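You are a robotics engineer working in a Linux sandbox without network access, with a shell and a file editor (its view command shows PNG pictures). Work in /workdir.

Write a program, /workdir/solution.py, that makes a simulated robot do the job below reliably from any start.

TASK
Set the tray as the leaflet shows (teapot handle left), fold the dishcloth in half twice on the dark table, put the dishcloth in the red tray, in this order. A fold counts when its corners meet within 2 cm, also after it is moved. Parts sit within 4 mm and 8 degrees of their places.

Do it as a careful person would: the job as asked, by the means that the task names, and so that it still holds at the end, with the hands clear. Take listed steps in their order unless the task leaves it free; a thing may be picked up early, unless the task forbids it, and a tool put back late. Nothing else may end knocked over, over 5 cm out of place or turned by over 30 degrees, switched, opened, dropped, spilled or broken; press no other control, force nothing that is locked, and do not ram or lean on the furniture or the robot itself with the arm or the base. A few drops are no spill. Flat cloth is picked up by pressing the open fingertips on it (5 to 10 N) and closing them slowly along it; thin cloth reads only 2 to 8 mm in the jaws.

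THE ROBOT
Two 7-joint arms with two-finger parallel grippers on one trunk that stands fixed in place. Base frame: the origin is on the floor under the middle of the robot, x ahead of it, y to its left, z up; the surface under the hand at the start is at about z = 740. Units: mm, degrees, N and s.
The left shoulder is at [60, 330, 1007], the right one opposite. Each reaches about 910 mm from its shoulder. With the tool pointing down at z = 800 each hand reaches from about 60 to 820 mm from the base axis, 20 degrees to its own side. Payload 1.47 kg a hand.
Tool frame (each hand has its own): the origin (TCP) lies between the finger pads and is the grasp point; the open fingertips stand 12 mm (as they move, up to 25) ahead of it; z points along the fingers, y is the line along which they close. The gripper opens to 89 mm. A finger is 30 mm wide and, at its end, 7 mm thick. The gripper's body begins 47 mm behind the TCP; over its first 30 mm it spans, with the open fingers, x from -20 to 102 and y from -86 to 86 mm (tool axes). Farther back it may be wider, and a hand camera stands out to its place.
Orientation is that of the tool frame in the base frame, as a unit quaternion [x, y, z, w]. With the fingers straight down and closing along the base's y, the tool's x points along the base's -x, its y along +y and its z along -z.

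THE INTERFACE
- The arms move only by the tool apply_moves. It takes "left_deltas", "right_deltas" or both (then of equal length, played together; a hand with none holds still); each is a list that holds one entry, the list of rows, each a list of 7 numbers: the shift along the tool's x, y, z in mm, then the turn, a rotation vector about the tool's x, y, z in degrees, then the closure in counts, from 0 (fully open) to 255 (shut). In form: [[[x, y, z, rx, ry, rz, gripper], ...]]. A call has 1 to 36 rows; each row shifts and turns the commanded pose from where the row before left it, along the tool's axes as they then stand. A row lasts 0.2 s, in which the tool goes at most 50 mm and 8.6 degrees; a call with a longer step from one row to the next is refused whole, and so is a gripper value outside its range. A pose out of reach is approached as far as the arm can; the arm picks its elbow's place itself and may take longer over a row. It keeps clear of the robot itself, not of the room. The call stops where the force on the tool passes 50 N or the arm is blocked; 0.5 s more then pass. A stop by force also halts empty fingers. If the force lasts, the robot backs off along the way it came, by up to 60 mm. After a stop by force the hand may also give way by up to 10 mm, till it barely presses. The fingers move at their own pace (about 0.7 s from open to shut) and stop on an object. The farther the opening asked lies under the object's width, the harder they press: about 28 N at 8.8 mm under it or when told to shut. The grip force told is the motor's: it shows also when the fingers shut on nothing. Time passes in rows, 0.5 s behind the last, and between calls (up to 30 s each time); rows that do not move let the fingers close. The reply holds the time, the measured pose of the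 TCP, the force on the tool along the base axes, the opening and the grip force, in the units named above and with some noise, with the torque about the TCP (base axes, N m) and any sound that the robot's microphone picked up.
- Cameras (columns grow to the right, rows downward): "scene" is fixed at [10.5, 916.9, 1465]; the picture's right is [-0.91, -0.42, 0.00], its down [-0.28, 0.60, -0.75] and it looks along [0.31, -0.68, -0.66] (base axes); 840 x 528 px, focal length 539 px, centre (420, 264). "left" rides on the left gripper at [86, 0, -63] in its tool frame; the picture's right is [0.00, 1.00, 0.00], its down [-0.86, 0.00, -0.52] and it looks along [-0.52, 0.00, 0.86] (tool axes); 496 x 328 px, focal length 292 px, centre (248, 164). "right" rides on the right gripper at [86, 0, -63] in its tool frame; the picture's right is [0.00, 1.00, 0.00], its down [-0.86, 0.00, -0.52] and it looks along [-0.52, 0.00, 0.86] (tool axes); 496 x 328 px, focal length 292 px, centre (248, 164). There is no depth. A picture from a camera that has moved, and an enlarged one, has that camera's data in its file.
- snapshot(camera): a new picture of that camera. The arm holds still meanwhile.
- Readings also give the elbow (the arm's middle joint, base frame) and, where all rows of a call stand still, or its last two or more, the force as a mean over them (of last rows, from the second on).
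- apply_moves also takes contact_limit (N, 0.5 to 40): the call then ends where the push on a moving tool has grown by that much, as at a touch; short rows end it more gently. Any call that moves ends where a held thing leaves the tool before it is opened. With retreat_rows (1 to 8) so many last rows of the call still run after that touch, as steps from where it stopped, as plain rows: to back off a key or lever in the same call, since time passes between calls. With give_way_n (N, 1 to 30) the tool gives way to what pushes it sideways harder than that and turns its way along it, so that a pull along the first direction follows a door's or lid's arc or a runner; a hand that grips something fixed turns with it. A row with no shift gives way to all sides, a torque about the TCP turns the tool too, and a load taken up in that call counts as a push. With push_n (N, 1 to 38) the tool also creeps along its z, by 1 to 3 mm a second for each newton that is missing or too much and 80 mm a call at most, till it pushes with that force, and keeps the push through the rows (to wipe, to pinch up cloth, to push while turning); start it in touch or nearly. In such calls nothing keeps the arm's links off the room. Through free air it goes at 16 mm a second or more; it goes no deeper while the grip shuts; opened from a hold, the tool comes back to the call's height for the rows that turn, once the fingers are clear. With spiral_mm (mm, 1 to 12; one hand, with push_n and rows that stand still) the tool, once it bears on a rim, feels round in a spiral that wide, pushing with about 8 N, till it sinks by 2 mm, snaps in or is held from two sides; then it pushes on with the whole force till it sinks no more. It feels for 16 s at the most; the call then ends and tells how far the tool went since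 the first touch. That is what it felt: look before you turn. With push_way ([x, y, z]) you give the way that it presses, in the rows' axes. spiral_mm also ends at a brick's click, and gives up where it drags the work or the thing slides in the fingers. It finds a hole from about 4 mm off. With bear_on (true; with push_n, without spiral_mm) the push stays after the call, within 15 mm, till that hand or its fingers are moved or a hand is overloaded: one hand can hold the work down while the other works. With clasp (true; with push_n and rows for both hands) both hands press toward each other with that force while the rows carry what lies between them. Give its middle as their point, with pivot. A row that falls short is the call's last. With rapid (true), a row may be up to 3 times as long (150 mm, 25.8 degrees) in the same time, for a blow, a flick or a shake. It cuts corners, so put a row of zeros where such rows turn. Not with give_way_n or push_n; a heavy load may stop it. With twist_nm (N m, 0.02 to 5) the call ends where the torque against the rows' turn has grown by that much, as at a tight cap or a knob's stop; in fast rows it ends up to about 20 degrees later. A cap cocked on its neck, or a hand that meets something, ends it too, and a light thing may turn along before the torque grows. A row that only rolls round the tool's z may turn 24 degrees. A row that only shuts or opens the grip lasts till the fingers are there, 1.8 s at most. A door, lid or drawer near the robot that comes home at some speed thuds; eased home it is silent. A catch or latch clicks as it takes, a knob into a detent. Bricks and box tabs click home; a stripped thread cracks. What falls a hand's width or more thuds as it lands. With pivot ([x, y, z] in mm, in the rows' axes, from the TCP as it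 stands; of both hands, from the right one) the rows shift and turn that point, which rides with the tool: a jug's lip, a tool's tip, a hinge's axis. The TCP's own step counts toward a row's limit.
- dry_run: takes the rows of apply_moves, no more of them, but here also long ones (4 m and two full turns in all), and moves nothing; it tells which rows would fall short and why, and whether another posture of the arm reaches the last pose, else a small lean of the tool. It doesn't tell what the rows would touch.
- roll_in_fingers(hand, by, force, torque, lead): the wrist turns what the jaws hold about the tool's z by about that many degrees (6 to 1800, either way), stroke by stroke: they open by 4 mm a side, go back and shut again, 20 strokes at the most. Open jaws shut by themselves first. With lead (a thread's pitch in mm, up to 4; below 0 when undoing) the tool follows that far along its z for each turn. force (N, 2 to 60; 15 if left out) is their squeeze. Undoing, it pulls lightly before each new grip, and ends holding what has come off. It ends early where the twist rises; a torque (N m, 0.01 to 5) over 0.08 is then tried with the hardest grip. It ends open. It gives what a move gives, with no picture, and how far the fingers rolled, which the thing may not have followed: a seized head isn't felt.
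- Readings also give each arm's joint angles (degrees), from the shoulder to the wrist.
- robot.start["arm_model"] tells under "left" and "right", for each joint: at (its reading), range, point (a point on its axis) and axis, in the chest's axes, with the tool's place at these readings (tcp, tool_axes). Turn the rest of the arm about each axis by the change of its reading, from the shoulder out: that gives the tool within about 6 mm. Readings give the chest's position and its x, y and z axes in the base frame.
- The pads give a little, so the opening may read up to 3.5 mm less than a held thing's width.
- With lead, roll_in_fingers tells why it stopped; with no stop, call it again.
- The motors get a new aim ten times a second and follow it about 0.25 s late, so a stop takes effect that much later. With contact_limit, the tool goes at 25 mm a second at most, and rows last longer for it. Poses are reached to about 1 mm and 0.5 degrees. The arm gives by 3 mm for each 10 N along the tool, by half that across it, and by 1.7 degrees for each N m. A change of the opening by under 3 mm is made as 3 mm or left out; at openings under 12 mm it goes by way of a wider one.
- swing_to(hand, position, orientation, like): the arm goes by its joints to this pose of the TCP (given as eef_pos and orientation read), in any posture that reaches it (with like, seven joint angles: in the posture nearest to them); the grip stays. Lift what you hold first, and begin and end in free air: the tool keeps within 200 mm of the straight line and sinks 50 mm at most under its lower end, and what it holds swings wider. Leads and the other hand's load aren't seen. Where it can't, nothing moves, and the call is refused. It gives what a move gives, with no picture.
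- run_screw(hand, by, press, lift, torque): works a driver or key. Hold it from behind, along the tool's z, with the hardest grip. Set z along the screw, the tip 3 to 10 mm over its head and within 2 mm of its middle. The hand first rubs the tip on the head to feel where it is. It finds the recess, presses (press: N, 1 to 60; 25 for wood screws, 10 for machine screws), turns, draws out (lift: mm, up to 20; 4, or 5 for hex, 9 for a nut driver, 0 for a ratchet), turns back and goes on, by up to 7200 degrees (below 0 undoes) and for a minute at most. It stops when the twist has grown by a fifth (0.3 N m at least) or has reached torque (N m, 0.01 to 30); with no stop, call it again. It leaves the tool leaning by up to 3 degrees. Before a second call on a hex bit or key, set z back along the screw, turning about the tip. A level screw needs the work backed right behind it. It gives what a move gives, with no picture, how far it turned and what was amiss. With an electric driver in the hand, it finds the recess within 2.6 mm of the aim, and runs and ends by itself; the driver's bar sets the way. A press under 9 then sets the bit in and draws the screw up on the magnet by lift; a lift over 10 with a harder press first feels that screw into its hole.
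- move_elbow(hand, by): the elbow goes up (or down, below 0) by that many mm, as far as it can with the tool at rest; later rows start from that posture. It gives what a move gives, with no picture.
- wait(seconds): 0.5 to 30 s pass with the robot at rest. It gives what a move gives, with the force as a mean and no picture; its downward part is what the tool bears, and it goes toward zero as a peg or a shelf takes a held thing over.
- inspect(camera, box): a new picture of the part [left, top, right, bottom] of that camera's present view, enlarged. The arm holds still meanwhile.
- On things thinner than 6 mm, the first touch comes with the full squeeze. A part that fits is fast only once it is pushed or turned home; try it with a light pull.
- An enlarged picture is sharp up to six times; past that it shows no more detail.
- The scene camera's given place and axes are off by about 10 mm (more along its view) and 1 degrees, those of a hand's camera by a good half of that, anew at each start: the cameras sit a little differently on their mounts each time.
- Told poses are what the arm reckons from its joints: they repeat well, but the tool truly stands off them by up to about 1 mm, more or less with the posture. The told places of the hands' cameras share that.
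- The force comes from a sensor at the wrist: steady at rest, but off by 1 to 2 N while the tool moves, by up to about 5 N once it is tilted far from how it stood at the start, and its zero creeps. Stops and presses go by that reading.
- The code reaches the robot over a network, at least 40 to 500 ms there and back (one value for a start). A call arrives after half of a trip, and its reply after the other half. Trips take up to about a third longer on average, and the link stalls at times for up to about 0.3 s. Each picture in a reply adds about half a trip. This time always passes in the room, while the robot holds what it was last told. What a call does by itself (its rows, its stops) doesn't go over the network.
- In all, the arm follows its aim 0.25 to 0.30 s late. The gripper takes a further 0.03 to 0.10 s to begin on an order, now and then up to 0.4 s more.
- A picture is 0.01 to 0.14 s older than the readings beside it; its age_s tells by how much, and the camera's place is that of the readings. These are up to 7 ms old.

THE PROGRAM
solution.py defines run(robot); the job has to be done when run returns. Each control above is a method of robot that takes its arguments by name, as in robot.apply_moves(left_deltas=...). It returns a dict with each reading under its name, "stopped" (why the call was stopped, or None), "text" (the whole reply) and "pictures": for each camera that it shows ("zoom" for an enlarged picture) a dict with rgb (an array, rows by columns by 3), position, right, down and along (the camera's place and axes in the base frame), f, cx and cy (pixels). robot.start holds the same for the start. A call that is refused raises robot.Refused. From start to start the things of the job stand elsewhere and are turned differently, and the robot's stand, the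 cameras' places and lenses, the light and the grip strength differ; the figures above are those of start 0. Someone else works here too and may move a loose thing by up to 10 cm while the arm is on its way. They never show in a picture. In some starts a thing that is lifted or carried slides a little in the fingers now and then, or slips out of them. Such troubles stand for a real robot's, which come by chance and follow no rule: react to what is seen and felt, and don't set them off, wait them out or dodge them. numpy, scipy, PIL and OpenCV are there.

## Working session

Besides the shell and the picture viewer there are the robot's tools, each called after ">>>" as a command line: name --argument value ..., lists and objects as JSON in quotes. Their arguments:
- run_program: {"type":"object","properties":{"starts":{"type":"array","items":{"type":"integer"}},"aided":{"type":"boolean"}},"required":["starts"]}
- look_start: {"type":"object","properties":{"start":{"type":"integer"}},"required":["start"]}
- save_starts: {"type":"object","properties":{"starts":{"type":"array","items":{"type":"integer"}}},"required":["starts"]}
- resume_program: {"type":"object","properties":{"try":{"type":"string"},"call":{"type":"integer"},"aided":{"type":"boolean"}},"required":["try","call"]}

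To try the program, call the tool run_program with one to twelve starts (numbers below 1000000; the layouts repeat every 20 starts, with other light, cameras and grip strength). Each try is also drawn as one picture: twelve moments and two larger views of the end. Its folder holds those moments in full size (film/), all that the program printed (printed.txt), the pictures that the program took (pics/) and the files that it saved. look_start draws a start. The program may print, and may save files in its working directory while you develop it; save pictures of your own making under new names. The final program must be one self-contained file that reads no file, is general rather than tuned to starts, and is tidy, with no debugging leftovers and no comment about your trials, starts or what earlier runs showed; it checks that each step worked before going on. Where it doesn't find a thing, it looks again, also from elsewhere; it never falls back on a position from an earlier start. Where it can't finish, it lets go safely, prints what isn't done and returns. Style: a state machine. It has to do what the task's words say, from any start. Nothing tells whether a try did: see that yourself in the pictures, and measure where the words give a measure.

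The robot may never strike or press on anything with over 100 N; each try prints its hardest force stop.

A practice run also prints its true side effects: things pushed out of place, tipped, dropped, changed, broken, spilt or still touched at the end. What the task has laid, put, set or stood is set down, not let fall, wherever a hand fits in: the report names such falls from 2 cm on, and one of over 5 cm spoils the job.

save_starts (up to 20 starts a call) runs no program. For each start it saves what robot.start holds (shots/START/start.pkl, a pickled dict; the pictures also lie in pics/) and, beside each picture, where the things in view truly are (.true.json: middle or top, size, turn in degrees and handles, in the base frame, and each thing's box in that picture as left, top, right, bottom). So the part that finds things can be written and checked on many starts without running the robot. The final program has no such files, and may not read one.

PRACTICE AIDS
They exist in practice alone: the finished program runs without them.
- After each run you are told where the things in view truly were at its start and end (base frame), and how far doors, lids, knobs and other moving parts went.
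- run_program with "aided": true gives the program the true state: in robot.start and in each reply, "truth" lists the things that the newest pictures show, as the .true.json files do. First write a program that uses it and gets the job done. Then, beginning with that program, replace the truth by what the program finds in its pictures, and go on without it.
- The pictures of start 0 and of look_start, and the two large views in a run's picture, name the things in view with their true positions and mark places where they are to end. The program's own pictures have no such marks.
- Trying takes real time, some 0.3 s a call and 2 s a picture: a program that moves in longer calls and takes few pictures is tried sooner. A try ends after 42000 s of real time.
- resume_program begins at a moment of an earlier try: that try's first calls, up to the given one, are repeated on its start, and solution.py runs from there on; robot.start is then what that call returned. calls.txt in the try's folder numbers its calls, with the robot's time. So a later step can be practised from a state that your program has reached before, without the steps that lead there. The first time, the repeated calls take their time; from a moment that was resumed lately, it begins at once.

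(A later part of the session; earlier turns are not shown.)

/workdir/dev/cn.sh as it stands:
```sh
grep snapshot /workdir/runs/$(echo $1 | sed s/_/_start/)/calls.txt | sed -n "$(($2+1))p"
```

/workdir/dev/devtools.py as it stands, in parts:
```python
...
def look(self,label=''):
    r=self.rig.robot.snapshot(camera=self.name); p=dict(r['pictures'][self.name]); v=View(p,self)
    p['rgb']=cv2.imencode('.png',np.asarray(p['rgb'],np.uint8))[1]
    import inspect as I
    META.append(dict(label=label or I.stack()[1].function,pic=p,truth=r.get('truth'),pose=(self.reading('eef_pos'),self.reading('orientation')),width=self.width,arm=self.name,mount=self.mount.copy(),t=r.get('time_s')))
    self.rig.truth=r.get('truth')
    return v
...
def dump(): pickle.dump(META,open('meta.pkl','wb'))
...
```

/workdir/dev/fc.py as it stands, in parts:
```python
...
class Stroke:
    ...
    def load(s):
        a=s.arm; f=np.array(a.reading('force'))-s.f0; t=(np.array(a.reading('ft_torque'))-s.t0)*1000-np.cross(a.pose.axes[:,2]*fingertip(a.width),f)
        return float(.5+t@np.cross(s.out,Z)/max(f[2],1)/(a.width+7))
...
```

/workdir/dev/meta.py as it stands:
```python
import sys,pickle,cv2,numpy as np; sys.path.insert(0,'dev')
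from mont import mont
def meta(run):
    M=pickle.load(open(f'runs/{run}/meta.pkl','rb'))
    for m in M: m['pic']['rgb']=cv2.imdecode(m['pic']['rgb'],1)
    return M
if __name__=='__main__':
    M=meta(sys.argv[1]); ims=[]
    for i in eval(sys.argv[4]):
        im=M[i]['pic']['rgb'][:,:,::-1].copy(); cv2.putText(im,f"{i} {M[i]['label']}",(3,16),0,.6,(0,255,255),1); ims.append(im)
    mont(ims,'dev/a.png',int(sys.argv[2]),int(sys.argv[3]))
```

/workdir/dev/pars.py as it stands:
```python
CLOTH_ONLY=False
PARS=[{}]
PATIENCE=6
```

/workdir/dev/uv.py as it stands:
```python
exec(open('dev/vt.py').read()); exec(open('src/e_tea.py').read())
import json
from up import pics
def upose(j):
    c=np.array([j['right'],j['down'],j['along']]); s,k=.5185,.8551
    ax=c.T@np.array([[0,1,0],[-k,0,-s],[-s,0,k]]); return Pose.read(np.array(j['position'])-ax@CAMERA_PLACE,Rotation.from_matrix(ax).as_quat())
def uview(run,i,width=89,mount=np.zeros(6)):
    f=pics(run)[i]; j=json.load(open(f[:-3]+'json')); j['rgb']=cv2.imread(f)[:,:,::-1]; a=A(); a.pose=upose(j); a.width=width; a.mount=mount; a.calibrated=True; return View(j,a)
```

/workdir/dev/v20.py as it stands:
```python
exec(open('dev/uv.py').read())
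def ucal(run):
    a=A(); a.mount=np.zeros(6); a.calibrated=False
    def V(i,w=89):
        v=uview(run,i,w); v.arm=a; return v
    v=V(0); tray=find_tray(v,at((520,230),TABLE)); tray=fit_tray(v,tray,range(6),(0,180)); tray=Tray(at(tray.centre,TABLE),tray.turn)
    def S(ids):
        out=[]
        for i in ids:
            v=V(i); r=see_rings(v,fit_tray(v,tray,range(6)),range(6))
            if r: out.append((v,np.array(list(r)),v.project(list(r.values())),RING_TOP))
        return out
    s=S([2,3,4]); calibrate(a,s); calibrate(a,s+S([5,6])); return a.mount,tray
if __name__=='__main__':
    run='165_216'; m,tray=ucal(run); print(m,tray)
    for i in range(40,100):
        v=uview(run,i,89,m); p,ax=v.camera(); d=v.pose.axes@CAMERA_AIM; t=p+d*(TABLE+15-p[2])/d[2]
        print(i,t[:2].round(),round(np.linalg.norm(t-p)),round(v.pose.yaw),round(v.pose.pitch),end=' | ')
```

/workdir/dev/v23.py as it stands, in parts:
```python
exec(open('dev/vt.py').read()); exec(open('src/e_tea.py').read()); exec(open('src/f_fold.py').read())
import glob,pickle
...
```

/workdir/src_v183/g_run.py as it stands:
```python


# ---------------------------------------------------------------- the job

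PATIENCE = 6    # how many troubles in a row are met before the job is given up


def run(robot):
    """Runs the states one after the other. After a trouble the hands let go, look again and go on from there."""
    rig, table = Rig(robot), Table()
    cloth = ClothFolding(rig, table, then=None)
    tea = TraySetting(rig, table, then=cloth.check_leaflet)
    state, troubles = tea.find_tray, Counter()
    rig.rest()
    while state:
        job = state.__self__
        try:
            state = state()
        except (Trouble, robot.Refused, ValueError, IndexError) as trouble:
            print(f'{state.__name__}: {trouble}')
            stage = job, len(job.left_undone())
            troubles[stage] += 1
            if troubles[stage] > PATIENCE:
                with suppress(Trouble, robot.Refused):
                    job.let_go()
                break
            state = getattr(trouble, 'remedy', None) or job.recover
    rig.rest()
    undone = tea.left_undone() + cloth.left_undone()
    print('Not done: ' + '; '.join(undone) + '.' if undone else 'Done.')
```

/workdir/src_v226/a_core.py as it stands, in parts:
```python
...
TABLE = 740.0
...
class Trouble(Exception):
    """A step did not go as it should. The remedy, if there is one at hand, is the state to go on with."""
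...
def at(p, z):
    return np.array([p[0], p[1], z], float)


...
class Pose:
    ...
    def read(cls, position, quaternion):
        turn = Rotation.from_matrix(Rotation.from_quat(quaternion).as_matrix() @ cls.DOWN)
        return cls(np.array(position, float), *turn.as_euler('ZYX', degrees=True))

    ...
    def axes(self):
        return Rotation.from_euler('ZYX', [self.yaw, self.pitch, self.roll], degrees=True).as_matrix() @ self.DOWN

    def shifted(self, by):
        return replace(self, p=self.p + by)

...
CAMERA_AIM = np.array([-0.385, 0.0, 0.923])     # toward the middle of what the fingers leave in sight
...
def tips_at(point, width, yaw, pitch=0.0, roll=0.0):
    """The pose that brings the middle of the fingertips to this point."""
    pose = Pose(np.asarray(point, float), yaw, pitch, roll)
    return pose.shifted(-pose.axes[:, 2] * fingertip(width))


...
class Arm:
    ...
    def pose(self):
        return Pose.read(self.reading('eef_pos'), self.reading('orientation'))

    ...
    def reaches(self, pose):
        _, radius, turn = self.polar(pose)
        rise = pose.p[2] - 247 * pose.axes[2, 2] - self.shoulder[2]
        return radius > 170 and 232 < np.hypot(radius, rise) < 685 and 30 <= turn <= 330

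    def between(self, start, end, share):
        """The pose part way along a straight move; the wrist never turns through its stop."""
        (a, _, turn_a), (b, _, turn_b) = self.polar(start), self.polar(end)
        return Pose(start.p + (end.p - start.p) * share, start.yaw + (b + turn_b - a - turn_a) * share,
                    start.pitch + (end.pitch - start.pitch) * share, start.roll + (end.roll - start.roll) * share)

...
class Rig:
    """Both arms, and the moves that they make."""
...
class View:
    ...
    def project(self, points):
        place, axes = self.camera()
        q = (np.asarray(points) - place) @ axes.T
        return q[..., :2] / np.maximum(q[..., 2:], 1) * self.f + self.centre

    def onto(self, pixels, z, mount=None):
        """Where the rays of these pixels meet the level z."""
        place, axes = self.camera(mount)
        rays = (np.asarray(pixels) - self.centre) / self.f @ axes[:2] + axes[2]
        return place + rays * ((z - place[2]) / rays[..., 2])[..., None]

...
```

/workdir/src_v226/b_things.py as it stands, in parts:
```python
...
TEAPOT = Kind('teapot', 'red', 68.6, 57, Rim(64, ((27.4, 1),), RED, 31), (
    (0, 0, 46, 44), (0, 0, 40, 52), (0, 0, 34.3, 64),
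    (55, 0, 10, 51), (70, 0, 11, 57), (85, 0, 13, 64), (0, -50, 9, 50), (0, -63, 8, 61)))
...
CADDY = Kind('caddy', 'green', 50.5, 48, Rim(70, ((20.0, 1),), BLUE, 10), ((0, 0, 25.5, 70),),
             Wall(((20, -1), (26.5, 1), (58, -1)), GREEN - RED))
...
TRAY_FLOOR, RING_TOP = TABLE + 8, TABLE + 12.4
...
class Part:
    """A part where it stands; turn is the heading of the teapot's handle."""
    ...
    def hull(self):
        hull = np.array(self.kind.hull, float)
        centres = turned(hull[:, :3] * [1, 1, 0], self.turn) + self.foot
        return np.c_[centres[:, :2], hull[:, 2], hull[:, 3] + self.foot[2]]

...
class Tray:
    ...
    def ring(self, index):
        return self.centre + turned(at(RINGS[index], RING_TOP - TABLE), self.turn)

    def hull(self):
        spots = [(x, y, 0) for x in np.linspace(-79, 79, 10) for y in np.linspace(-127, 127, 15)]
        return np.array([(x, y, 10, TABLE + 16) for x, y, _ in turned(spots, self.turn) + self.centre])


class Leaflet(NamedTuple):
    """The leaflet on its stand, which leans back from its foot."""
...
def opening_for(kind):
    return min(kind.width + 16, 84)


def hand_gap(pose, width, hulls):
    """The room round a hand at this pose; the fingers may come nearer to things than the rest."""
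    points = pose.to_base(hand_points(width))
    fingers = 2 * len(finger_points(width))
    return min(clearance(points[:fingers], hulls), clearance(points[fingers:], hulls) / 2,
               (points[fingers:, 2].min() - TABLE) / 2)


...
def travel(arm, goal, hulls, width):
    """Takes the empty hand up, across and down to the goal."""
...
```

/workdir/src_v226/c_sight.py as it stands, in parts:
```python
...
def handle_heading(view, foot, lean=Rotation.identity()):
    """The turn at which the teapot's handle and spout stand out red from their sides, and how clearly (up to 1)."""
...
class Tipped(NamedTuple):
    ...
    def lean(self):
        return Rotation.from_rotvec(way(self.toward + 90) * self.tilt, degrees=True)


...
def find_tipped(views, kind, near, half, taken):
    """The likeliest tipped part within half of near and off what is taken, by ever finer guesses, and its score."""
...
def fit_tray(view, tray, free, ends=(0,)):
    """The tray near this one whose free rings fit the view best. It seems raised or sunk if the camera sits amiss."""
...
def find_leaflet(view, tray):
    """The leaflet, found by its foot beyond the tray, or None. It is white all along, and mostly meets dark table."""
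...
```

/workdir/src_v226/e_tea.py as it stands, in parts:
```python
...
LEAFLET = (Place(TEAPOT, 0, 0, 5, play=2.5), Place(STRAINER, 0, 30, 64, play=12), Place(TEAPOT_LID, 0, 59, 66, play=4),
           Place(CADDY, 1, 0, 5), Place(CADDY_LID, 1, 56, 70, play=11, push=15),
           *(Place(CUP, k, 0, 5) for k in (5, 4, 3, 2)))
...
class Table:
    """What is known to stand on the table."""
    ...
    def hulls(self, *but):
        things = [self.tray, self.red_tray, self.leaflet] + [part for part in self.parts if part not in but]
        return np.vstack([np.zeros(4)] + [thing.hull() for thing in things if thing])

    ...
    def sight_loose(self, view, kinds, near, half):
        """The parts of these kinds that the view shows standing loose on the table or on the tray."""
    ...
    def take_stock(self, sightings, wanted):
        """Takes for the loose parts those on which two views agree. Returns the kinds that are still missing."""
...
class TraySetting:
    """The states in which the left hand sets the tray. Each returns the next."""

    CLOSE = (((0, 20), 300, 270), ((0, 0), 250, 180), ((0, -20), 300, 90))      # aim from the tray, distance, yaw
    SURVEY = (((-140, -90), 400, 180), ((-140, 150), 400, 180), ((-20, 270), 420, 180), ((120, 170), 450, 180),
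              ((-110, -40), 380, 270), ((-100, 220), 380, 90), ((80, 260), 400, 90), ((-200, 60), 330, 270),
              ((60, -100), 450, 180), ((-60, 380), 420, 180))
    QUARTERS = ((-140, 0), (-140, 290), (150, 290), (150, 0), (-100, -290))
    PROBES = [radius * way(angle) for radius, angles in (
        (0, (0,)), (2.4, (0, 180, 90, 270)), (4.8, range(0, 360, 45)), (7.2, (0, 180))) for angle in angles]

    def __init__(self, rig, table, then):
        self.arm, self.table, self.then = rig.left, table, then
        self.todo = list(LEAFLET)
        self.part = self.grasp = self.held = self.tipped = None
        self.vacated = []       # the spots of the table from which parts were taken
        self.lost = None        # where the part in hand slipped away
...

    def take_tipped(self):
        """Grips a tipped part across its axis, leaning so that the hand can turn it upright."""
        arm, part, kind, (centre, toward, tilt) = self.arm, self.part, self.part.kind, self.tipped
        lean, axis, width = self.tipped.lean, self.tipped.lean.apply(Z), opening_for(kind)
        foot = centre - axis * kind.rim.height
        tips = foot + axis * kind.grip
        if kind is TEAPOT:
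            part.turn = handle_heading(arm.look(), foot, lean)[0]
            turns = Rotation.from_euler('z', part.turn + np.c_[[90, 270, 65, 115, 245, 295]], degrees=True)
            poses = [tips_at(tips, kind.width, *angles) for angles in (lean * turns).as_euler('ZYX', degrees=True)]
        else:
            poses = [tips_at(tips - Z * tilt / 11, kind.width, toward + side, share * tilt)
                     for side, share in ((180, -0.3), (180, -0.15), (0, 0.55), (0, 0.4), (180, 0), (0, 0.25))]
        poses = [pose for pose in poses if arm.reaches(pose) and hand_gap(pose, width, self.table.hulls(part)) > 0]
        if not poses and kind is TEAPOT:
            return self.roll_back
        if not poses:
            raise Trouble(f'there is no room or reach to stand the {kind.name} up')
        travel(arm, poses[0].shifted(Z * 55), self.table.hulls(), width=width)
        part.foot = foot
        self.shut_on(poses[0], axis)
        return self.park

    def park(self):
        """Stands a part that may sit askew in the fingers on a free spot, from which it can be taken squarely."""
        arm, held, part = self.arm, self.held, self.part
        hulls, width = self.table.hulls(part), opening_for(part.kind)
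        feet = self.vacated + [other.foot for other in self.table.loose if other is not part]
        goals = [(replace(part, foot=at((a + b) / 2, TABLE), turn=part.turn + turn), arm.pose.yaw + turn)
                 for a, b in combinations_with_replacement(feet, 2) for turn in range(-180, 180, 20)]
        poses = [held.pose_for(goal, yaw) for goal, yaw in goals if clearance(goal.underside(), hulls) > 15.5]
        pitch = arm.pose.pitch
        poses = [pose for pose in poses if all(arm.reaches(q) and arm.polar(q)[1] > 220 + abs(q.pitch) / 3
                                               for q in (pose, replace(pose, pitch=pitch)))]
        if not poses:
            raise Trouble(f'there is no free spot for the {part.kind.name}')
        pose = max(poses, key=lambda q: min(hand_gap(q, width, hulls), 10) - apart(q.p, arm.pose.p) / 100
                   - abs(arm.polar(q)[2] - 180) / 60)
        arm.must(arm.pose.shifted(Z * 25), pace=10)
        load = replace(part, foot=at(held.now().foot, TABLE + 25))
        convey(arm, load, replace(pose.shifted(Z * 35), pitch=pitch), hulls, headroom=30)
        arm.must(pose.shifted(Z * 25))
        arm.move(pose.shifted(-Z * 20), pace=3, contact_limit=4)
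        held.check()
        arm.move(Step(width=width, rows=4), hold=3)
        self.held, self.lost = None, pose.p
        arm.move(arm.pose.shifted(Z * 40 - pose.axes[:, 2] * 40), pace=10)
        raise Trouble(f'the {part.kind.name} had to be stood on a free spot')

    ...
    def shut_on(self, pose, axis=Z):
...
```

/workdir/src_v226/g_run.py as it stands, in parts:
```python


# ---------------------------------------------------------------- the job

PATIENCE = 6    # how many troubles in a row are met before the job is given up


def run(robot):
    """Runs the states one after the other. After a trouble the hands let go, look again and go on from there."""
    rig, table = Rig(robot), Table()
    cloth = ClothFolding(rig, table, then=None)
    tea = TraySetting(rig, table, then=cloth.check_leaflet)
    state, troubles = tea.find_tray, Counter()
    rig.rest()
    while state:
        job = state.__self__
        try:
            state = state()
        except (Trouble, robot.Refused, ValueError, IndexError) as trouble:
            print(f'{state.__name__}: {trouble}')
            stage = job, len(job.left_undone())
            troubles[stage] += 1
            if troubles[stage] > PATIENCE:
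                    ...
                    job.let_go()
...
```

View /workdir/dev/a.png

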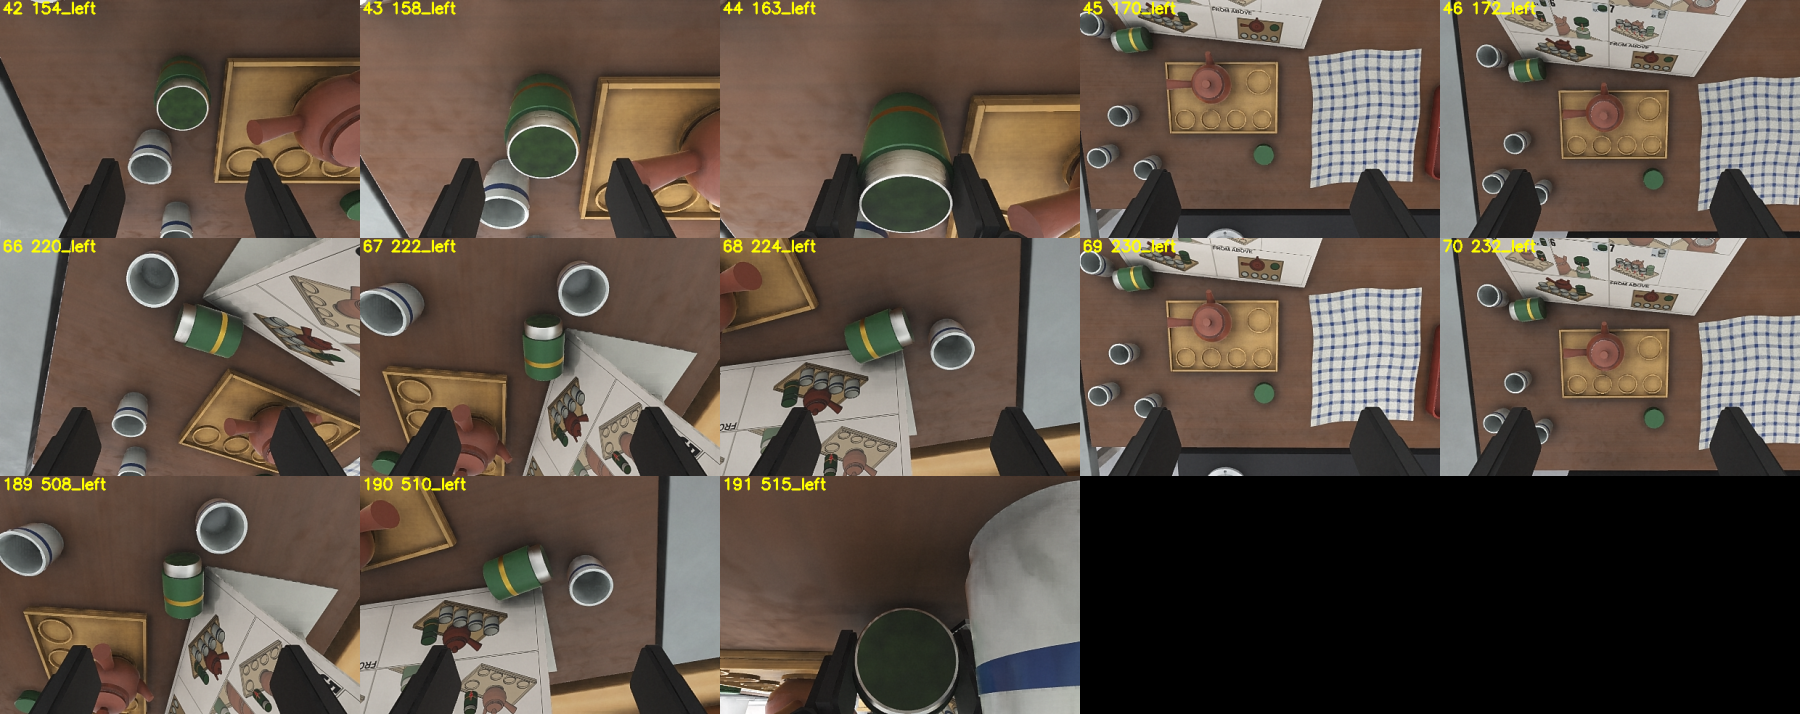

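```bash
cd /workdir && cat > dev/v31.py <<'E'
__name__='x'; exec(open('dev/v20.py').read())
import pickle
run='226_1410'; m,tray=ucal(run); V=lambda ids:[uview(run,i,89,m) for i in ids]
t=Table(); t.tray=Tray(at((485,325),TABLE),0); t.tray=fit_tray(V([47])[0],t.tray,range(1,6)); t.leaflet=find_leaflet(V([46])[0],tray); print(t.tray,t.leaflet)
for pl in LEAFLET[:3]: t.parts.append(Part(pl.kind,at(t.tray.ring(0),TRAY_FLOOR+pl.seat),90,True))
wanted=[p.kind for p in LEAFLET[3:]]
for rng in (range(50,62),range(172,184)):
    S=[]
    for i in rng:
        v=V([i])[0]; spot=v.onto(v.project(v.told_place+v.pose.axes@CAMERA_AIM*100),TABLE); s=t.sight_loose(v,set(wanted),spot,380); S+=s
        print(i,[(q.part.kind.name[-3:],*q.part.foot[:2].round().tolist(),round(float(q.score),2)) for q in s])
    print([k.name for k in t.take_stock(S,wanted)],[(p.kind.name,p.foot.round()) for p in t.loose])
    if rng[0]==50: keep=list(t.parts)
t.parts=keep
things=np.vstack([t.leaflet.hull()]+[p.hull() for p in t.parts])
tp,sc=find_tipped(V([66,67,68]),CADDY,(613,553),40,things); print(tp,sc)
pickle.dump((t.tray.centre,t.tray.turn,tuple(t.leaflet),[(p.kind.name,p.foot,p.turn,p.placed) for p in t.parts],tuple(tp)),open('dev/s1410.pkl','wb'))
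E
python3 dev/v31.py; cat dev/vt.py
```

```text
Tray(centre=array([484., 326., 740.]), turn=0) Leaflet(foot=array([621., 305., 740.]), turn=-6)
50 [('lid', 341.0, 224.0, 1.0), ('cup', 315.0, 514.0, 0.92)]
51 [('lid', 340.0, 226.0, 1.0), ('cup', 315.0, 514.0, 1.0), ('cup', 345.0, 623.0, 0.99), ('cup', 447.0, 561.0, 0.95)]
52 [('cup', 315.0, 516.0, 1.0), ('cup', 345.0, 624.0, 1.0), ('cup', 446.0, 562.0, 1.0)]
53 [('lid', 618.0, 540.0, 0.54), ('cup', 447.0, 564.0, 1.0), ('cup', 649.0, 606.0, 1.0), ('cup', 345.0, 625.0, 1.0), ('cup', 315.0, 516.0, 0.89)]
54 [('lid', 341.0, 224.0, 1.0)]
55 [('ddy', 565.0, 532.0, 0.62), ('cup', 315.0, 514.0, 1.0), ('cup', 447.0, 561.0, 1.0), ('cup', 345.0, 623.0, 1.0), ('cup', 650.0, 603.0, 0.88)]
56 [('cup', 347.0, 624.0, 1.0), ('cup', 650.0, 604.0, 1.0), ('cup', 448.0, 562.0, 1.0), ('cup', 316.0, 516.0, 0.86)]
57 [('lid', 339.0, 225.0, 1.0)]
58 [('lid', 342.0, 226.0, 1.0), ('lid', 620.0, 558.0, 0.56), ('cup', 447.0, 563.0, 0.82)]
59 [('cup', 344.0, 624.0, 1.0), ('cup', 445.0, 563.0, 0.99), ('cup', 314.0, 516.0, 0.88)]
60 [('cup', 447.0, 561.0, 1.0), ('cup', 649.0, 603.0, 1.0)]
61 [('cup', 447.0, 562.0, 0.91)]
['caddy'] [('cup', array([446., 562., 740.])), ('cup', array([315., 514., 740.])), ('cup', array([345., 624., 740.])), ('caddy lid', array([341., 224., 740.])), ('cup', array([649., 606., 740.]))]
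172 [('lid', 341.0, 224.0, 1.0), ('cup', 315.0, 514.0, 0.89)]
173 [('lid', 340.0, 226.0, 1.0), ('cup', 345.0, 622.0, 1.0), ('cup', 315.0, 514.0, 1.0), ('cup', 447.0, 561.0, 0.93)]
174 [('cup', 315.0, 516.0, 1.0), ('cup', 345.0, 624.0, 1.0), ('cup', 446.0, 562.0, 1.0)]
175 [('lid', 617.0, 542.0, 0.56), ('cup', 447.0, 563.0, 1.0), ('cup', 649.0, 606.0, 1.0), ('cup', 345.0, 625.0, 1.0), ('cup', 315.0, 516.0, 0.91)]
176 [('lid', 341.0, 224.0, 1.0)]
177 [('ddy', 566.0, 532.0, 0.61), ('cup', 447.0, 561.0, 1.0), ('cup', 315.0, 514.0, 1.0), ('cup', 345.0, 623.0, 1.0), ('cup', 650.0, 603.0, 0.91)]
178 [('cup', 448.0, 562.0, 1.0), ('cup', 347.0, 624.0, 1.0), ('cup', 650.0, 604.0, 1.0), ('cup', 317.0, 516.0, 0.87)]
179 [('lid', 340.0, 225.0, 0.99)]
180 [('lid', 342.0, 226.0, 1.0), ('lid', 620.0, 558.0, 0.63), ('cup', 448.0, 563.0, 0.83)]
181 [('cup', 345.0, 625.0, 1.0), ('cup', 446.0, 563.0, 1.0), ('cup', 314.0, 517.0, 0.88)]
182 [('cup', 448.0, 561.0, 1.0), ('cup', 649.0, 603.0, 1.0)]
183 [('cup', 447.0, 562.0, 0.92)]
['caddy'] [('cup', array([446., 562., 740.])), ('cup', array([315., 514., 740.])), ('cup', array([345., 622., 740.])), ('caddy lid', array([341., 224., 740.])), ('cup', array([649., 606., 740.]))]
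Tipped(centre=array([613.6674495 , 557.78614194, 759.21168125]), toward=np.float64(96.86371680280432), tilt=np.float64(100.06628506851717)) 0.706583509422849
import sys,time; sys.path.insert(0,'dev')
for f in ('a_core','b_things','c_sight','d_cloth'): exec(open(f'src/{f}.py').read())
from meta import meta
KINDS={'clay teapot':TEAPOT,'tea strainer':STRAINER,'teapot lid':TEAPOT_LID,'green tea caddy':CADDY,'caddy lid':CADDY_LID,'tasting cup':CUP}
class A: pass
def mkview(m,arm=None):
    a=A(); a.pose=Pose.read(*m['pose']); a.width=m['width']; a.mount=m['mount']; v=View(m['pic'],a)
    if arm: v.arm=arm
    return v
def tfoot(t):
    f=at(t['centre'],t['foot_top_z'][0]); return f+turned([12.8,26.7,0],t['yaw']) if t['name']=='clay teapot' else f
def R1(x): return np.round(x,1).tolist()
def tc(m):
    t=[t for t in m['truth'] if t['name']=='dishcloth']; return np.array(t[0]['own_corners'])[[1,0,2,3]] if t else None
```

```bash
cd /workdir && cat > dev/v32.py <<'E'
__name__='x'; exec(open('dev/v20.py').read())
import pickle
run='226_1410'; m,tray=ucal(run); V=lambda ids:[uview(run,i,89,m) for i in ids]
c,tu,lf,ps,tp=pickle.load(open('dev/s1410.pkl','rb')); K={k.name:k for k in KINDS.values()}
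t=Table(); t.tray=Tray(c,tu); t.leaflet=Leaflet(*lf); t.parts=[Part(K[n],f,a,p) for n,f,a,p in ps]
class R: start={}
arm=Rig(R).left
things=np.vstack([t.leaflet.hull()]+[p.hull() for p in t.parts])
print(V([191])[0].pose)
for ids in ([66,67,68],[188,189,190]):
    tp,sc=find_tipped(V(ids),CADDY,(613,553),40,things); print(tp,sc)
    kind=CADDY; centre,toward,tilt=tp; axis=tp.lean.apply(Z); foot=centre-axis*70; tips=foot+axis*48; w=opening_for(kind)
    for side, share in ((180, -0.3), (180, -0.15), (0, 0.55), (0, 0.4), (180, 0), (0, 0.25)):
      for roll in (0,12,-12):
        q=tips_at(tips - Z * tilt / 11, kind.width, toward + side, share * tilt,roll)
        print(side,share,roll,arm.reaches(q),[round(hand_gap(q,w,h),1) for h in (t.leaflet.hull(),t.tray.hull(),t.parts[0].hull(),t.parts[-1].hull())])
print(find_leaflet(V([168])[0],t.tray))
E
python3 dev/v32.py
```

```text
Pose(p=array([615.26449351, 548.47777801, 773.47687974]), yaw=np.float64(-83.61343096566299), pitch=np.float64(-29.534418226932218), roll=np.float64(-0.00823556220284011))
Tipped(centre=array([613.6674495 , 557.78614194, 759.21168125]), toward=np.float64(96.86371680280432), tilt=np.float64(100.06628506851717)) 0.706583509422849
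180 -0.3 0 True [-0.2, np.float64(11.8), np.float64(11.8), 3.3]
180 -0.3 12 True [3.0, np.float64(6.0), np.float64(6.0), 3.3]
180 -0.3 -12 False [-3.6, np.float64(6.0), np.float64(6.0), 0.1]
180 -0.15 0 True [-2.4, np.float64(27.6), np.float64(27.6), 6.9]
180 -0.15 12 True [-0.9, np.float64(21.1), np.float64(21.1), 9.1]
180 -0.15 -12 True [-4.1, np.float64(21.1), np.float64(21.1), 3.3]
0 0.55 0 False [5.1, np.float64(14.8), np.float64(14.8), -12.8]
0 0.55 12 False [-0.5, np.float64(9.2), np.float64(9.2), -10.3]
0 0.55 -12 True [np.float64(9.2), np.float64(9.2), np.float64(9.2), -7.2]
0 0.4 0 True [1.7, np.float64(24.2), np.float64(24.2), -1.1]
0 0.4 12 False [-2.6, np.float64(16.8), np.float64(16.8), -3.7]
0 0.4 -12 True [5.9, np.float64(16.8), np.float64(16.8), -2.1]
180 0 0 True [-3.7, 34.0, 27.1, 17.0]
180 0 12 True [-4.0, 24.3, 24.9, 16.3]
180 0 -12 True [-4.6, np.float64(32.3), 30.9, 10.3]
0 0.25 0 True [-1.0, np.float64(32.4), 24.3, 7.4]
0 0.25 12 True [-3.9, np.float64(23.6), np.float64(23.6), 4.0]
0 0.25 -12 True [1.6, np.float64(23.6), 18.2, 6.5]
Tipped(centre=array([613.3133878 , 558.6132841 , 761.48336746]), toward=np.float64(97.4821867486331), tilt=np.float64(99.25575446779227)) 0.7015824585683152
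180 -0.3 0 True [0.9, np.float64(13.1), np.float64(13.1), 4.5]
180 -0.3 12 True [4.1, np.float64(7.3), np.float64(7.3), 5.0]
180 -0.3 -12 False [-2.4, np.float64(7.3), np.float64(7.3), 1.2]
180 -0.15 0 True [-1.2, np.float64(28.8), np.float64(28.8), 8.0]
180 -0.15 12 True [0.2, np.float64(22.3), np.float64(22.3), 10.2]
180 -0.15 -12 True [-3.0, np.float64(22.3), np.float64(22.3), 4.4]
0 0.55 0 True [6.2, np.float64(16.1), np.float64(16.1), -12.5]
0 0.55 12 False [0.6, np.float64(10.5), np.float64(10.5), -10.2]
0 0.55 -12 True [np.float64(10.5), np.float64(10.5), np.float64(10.5), -8.5]
0 0.4 0 True [2.8, np.float64(25.4), np.float64(25.4), 0.4]
0 0.4 12 False [-1.5, np.float64(17.9), np.float64(17.9), -4.3]
0 0.4 -12 True [7.0, np.float64(17.9), np.float64(17.9), -2.5]
180 0 0 True [-2.5, 35.1, 27.1, 18.1]
180 0 12 True [-2.8, 25.4, 24.7, 17.3]
180 0 -12 True [-3.9, np.float64(33.4), 31.0, 11.3]
0 0.25 0 True [0.1, np.float64(33.5), 25.2, 8.5]
0 0.25 12 True [-2.7, np.float64(24.7), np.float64(24.7), 3.4]
0 0.25 -12 True [2.7, np.float64(24.7), 19.1, 8.2]
Leaflet(foot=array([623., 316., 740.]), turn=-6)
```

```bash
cd /workdir && python3 - <<'E'
import sys; sys.path.insert(0,'dev'); from sub import *
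between('e_tea.py','    def take_tipped(self):','    def park(self):','''    def take_tipped(self):
        """Grips a tipped part across its axis, leaning so that the hand can turn it upright."""
        arm, part, kind, (centre, toward, tilt) = self.arm, self.part, self.part.kind, self.tipped
        lean, axis, width = self.tipped.lean, self.tipped.lean.apply(Z), opening_for(kind)
        foot = centre - axis * kind.rim.height
        tips = foot + axis * kind.grip
        if kind is TEAPOT:
            part.turn = handle_heading(arm.look(), foot, lean)[0]
            grips = [(part.turn + side, 0) for side in (90, 270, 65, 115, 245, 295)]
        else:
            tips -= Z * tilt / 11
            grips = [(toward + side + skew, share * tilt) for side, share in self.ACROSS for skew in (0, 10, -10)]
        turns = lean * Rotation.from_euler('ZY', grips, degrees=True)
        poses = [tips_at(tips, kind.width, *angles) for angles in turns.as_euler('ZYX', degrees=True)]
        rooms = [min(hand_gap(q, width, self.table.hulls(part)), 2) if arm.reaches(q) else -np.inf for q in poses]
        if max(rooms) < 0 and kind is TEAPOT:
            return self.roll_back
        if max(rooms) < -4:
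            raise Trouble(f'there is no room or reach to stand the {kind.name} up')
        pose = poses[np.argmax(rooms)]
        travel(arm, pose.shifted(Z * 55), self.table.hulls(), width=width)
        part.foot = foot
        self.shut_on(pose, axis)
        return self.park

''')
sub('e_tea.py','''    PROBES = [''','''    ACROSS = ((180, 0.7), (180, 0.85), (0, -0.45), (0, -0.6), (180, 1), (0, -0.75))    # side, pitch per degree of tilt
    PROBES = [''')
sub('g_run.py','PATIENCE = 6 ','PATIENCE = 8 ')
E
sed -i 's/PATIENCE=6/PATIENCE=8/' dev/pars.py; sh dev/cn.sh 226_1410 45; sed -n 150,160p runs/226_start1410/calls.txt; cat dev/devtools.py | head -60
```

```text
141 252.2 s snapshot
150 271.1 s apply_moves
151 271.2 s snapshot
152 274.6 s apply_moves
153 274.7 s snapshot
154 277.4 s apply_moves
155 277.5 s snapshot
156 280.1 s apply_moves
157 280.2 s snapshot
158 284.2 s apply_moves
159 284.2 s snapshot
160 290.5 s apply_moves


import pickle
META=[]
def log(*a):
    with open('log.txt','a') as f: print(*[np.round(x,1).tolist() if isinstance(x,(np.ndarray,float,np.floating)) else x for x in a],file=f)
TRUTH={}
_look=Arm.look
def look(self,label=''):
    r=self.rig.robot.snapshot(camera=self.name); p=dict(r['pictures'][self.name]); v=View(p,self)
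    p['rgb']=cv2.imencode('.png',np.asarray(p['rgb'],np.uint8))[1]
    import inspect as I
    META.append(dict(label=label or I.stack()[1].function,pic=p,truth=r.get('truth'),pose=(self.reading('eef_pos'),self.reading('orientation')),width=self.width,arm=self.name,mount=self.mount.copy(),t=r.get('time_s')))
    self.rig.truth=r.get('truth')
    return v
Arm.look=look
def dump(): pickle.dump(META,open('meta.pkl','wb'))
_move=Rig.move
def move(self,paths,*a,**k):
    s=_move(self,paths,*a,**k)
    if s and 'left the tool' not in s and ('contact_limit' not in k or 'short' in s): log('STOP',self.reply['time_s'],s[:120],[(m.name,m.pose.p.round().tolist(),np.round(m.reading('joint angles')).tolist()) for m in paths],[l[:150] for l in self.reply['text'].split('\n') if 'reach' in l])
    for l in self.reply['text'].split('\n'):
        if 'sound' in l.lower() or 'thud' in l or 'click' in l: log('SOUND',self.reply['time_s'],l[:100])
    return s
Rig.move=move
```

```bash
cd /workdir && sed -i 's/if max(rooms) < -4:/if max(rooms) < -3:/' src/e_tea.py && sed -n 132,141p runs/226_start1410/calls.txt; python3 - <<'E'
D=eval(open('dev/rd3.txt').read())
D[248.0]=dict(mount=[-.5,-.5,3.9,-.8,-.7,.4],tray=[484,326,740],done=3,spots=[[549,505,740],[370,430,740]])
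print(sorted(D))
open('dev/rd3.txt','w').write(repr({248.0:D[248.0]}))
open('dev/rd3_old.txt','w').write(repr(D))
E
sh dev/tt.sh "job.lost=at((549,505),TABLE); tgo(job,job.find_tray); rig.left.look('end'); log(tilts(rig))"
```

```text
132 237.7 s apply_moves
133 238.8 s apply_moves
134 241.4 s apply_moves
135 241.5 s snapshot
136 244.1 s apply_moves
137 245.5 s apply_moves
138 247.3 s apply_moves
139 248.5 s swing_to
140 252.2 s apply_moves
141 252.2 s snapshot
[62.9, 70.0, 175.1, 222.2, 248.0, 269.6, 273.6]
```

>>> resume_program --try "226_start1410" --call 139 --aided true

```text
start 1410: the program ran to its end; ended at 471 s after 110 calls; force stops 0; side effects: none; picture: runs/227_start1410/film.png
truly, at the start (base frame, mm): clay teapot middle [274.0, 381.0, 772.0], turned -10.0 degrees; tea strainer middle [232.0, 251.0, 758.0], turned 99.0 degrees; teapot lid middle [245.0, 170.0, 756.0], turned 87.0 degrees; green tea caddy middle [549.0, 506.0, 775.0], turned -78.0 degrees; caddy lid middle [341.0, 224.0, 750.0], turned 94.0 degrees; tasting cup middle [315.0, 514.0, 765.0], turned -79.0 degrees; tasting cup middle [650.0, 605.0, 765.0], turned -61.0 degrees; tasting cup middle [460.0, 543.0, 765.0], turned 46.0 degrees; tasting cup middle [345.0, 623.0, 765.0], turned 60.0 degrees; dishcloth middle [428.0, -33.0, 741.0], its own corners [[243.0, 97.0, 741.0], [261.0, -175.0, 741.0], [604.0, -158.0, 741.0], [586.0, 115.0, 742.0]], 100% lying open; dark table top [530.0, 100.0, 740.0], turned -90.0 degrees; towel basket top [400.0, -300.0, 745.0], turned -90.0 degrees; bamboo tea tray middle [485.0, 325.0, 748.0], turned -90.0 degrees; tea tray leaflet middle [721.0, 326.0, 873.0], turned -96.0 degrees; red tray middle [400.0,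 -300.0, 755.0], turned -90.0 degrees
truly, at the end (base frame, mm): clay teapot middle [532.0, 371.0, 780.0], turned -180.0 degrees; tea strainer middle [520.0, 344.0, 796.0], turned 119.0 degrees; teapot lid middle [520.0, 344.0, 823.0], turned 128.0 degrees; green tea caddy middle [525.0, 236.0, 783.0], turned -28.0 degrees; caddy lid middle [341.0, 224.0, 750.0], turned 94.0 degrees; tasting cup middle [315.0, 514.0, 765.0], turned -79.0 degrees; tasting cup middle [650.0, 606.0, 765.0], turned -61.0 degrees; tasting cup middle [447.0, 562.0, 765.0], turned 75.0 degrees; tasting cup middle [345.0, 623.0, 765.0], turned 60.0 degrees; dishcloth middle [428.0, -33.0, 741.0], its own corners [[243.0, 97.0, 741.0], [261.0, -175.0, 741.0], [604.0, -158.0, 741.0], [586.0, 115.0, 742.0]], 100% lying open; dark table top [530.0, 100.0, 740.0], turned -90.0 degrees; towel basket top [400.0, -300.0, 745.0], turned -90.0 degrees; bamboo tea tray middle [485.0, 325.0, 748.0], turned -90.0 degrees; tea tray leaflet middle [721.0, 326.0, 873.0], turned -96.0 degrees; red tray middle [400.0, -300.0, 755.0], turned -90.0 degrees
```

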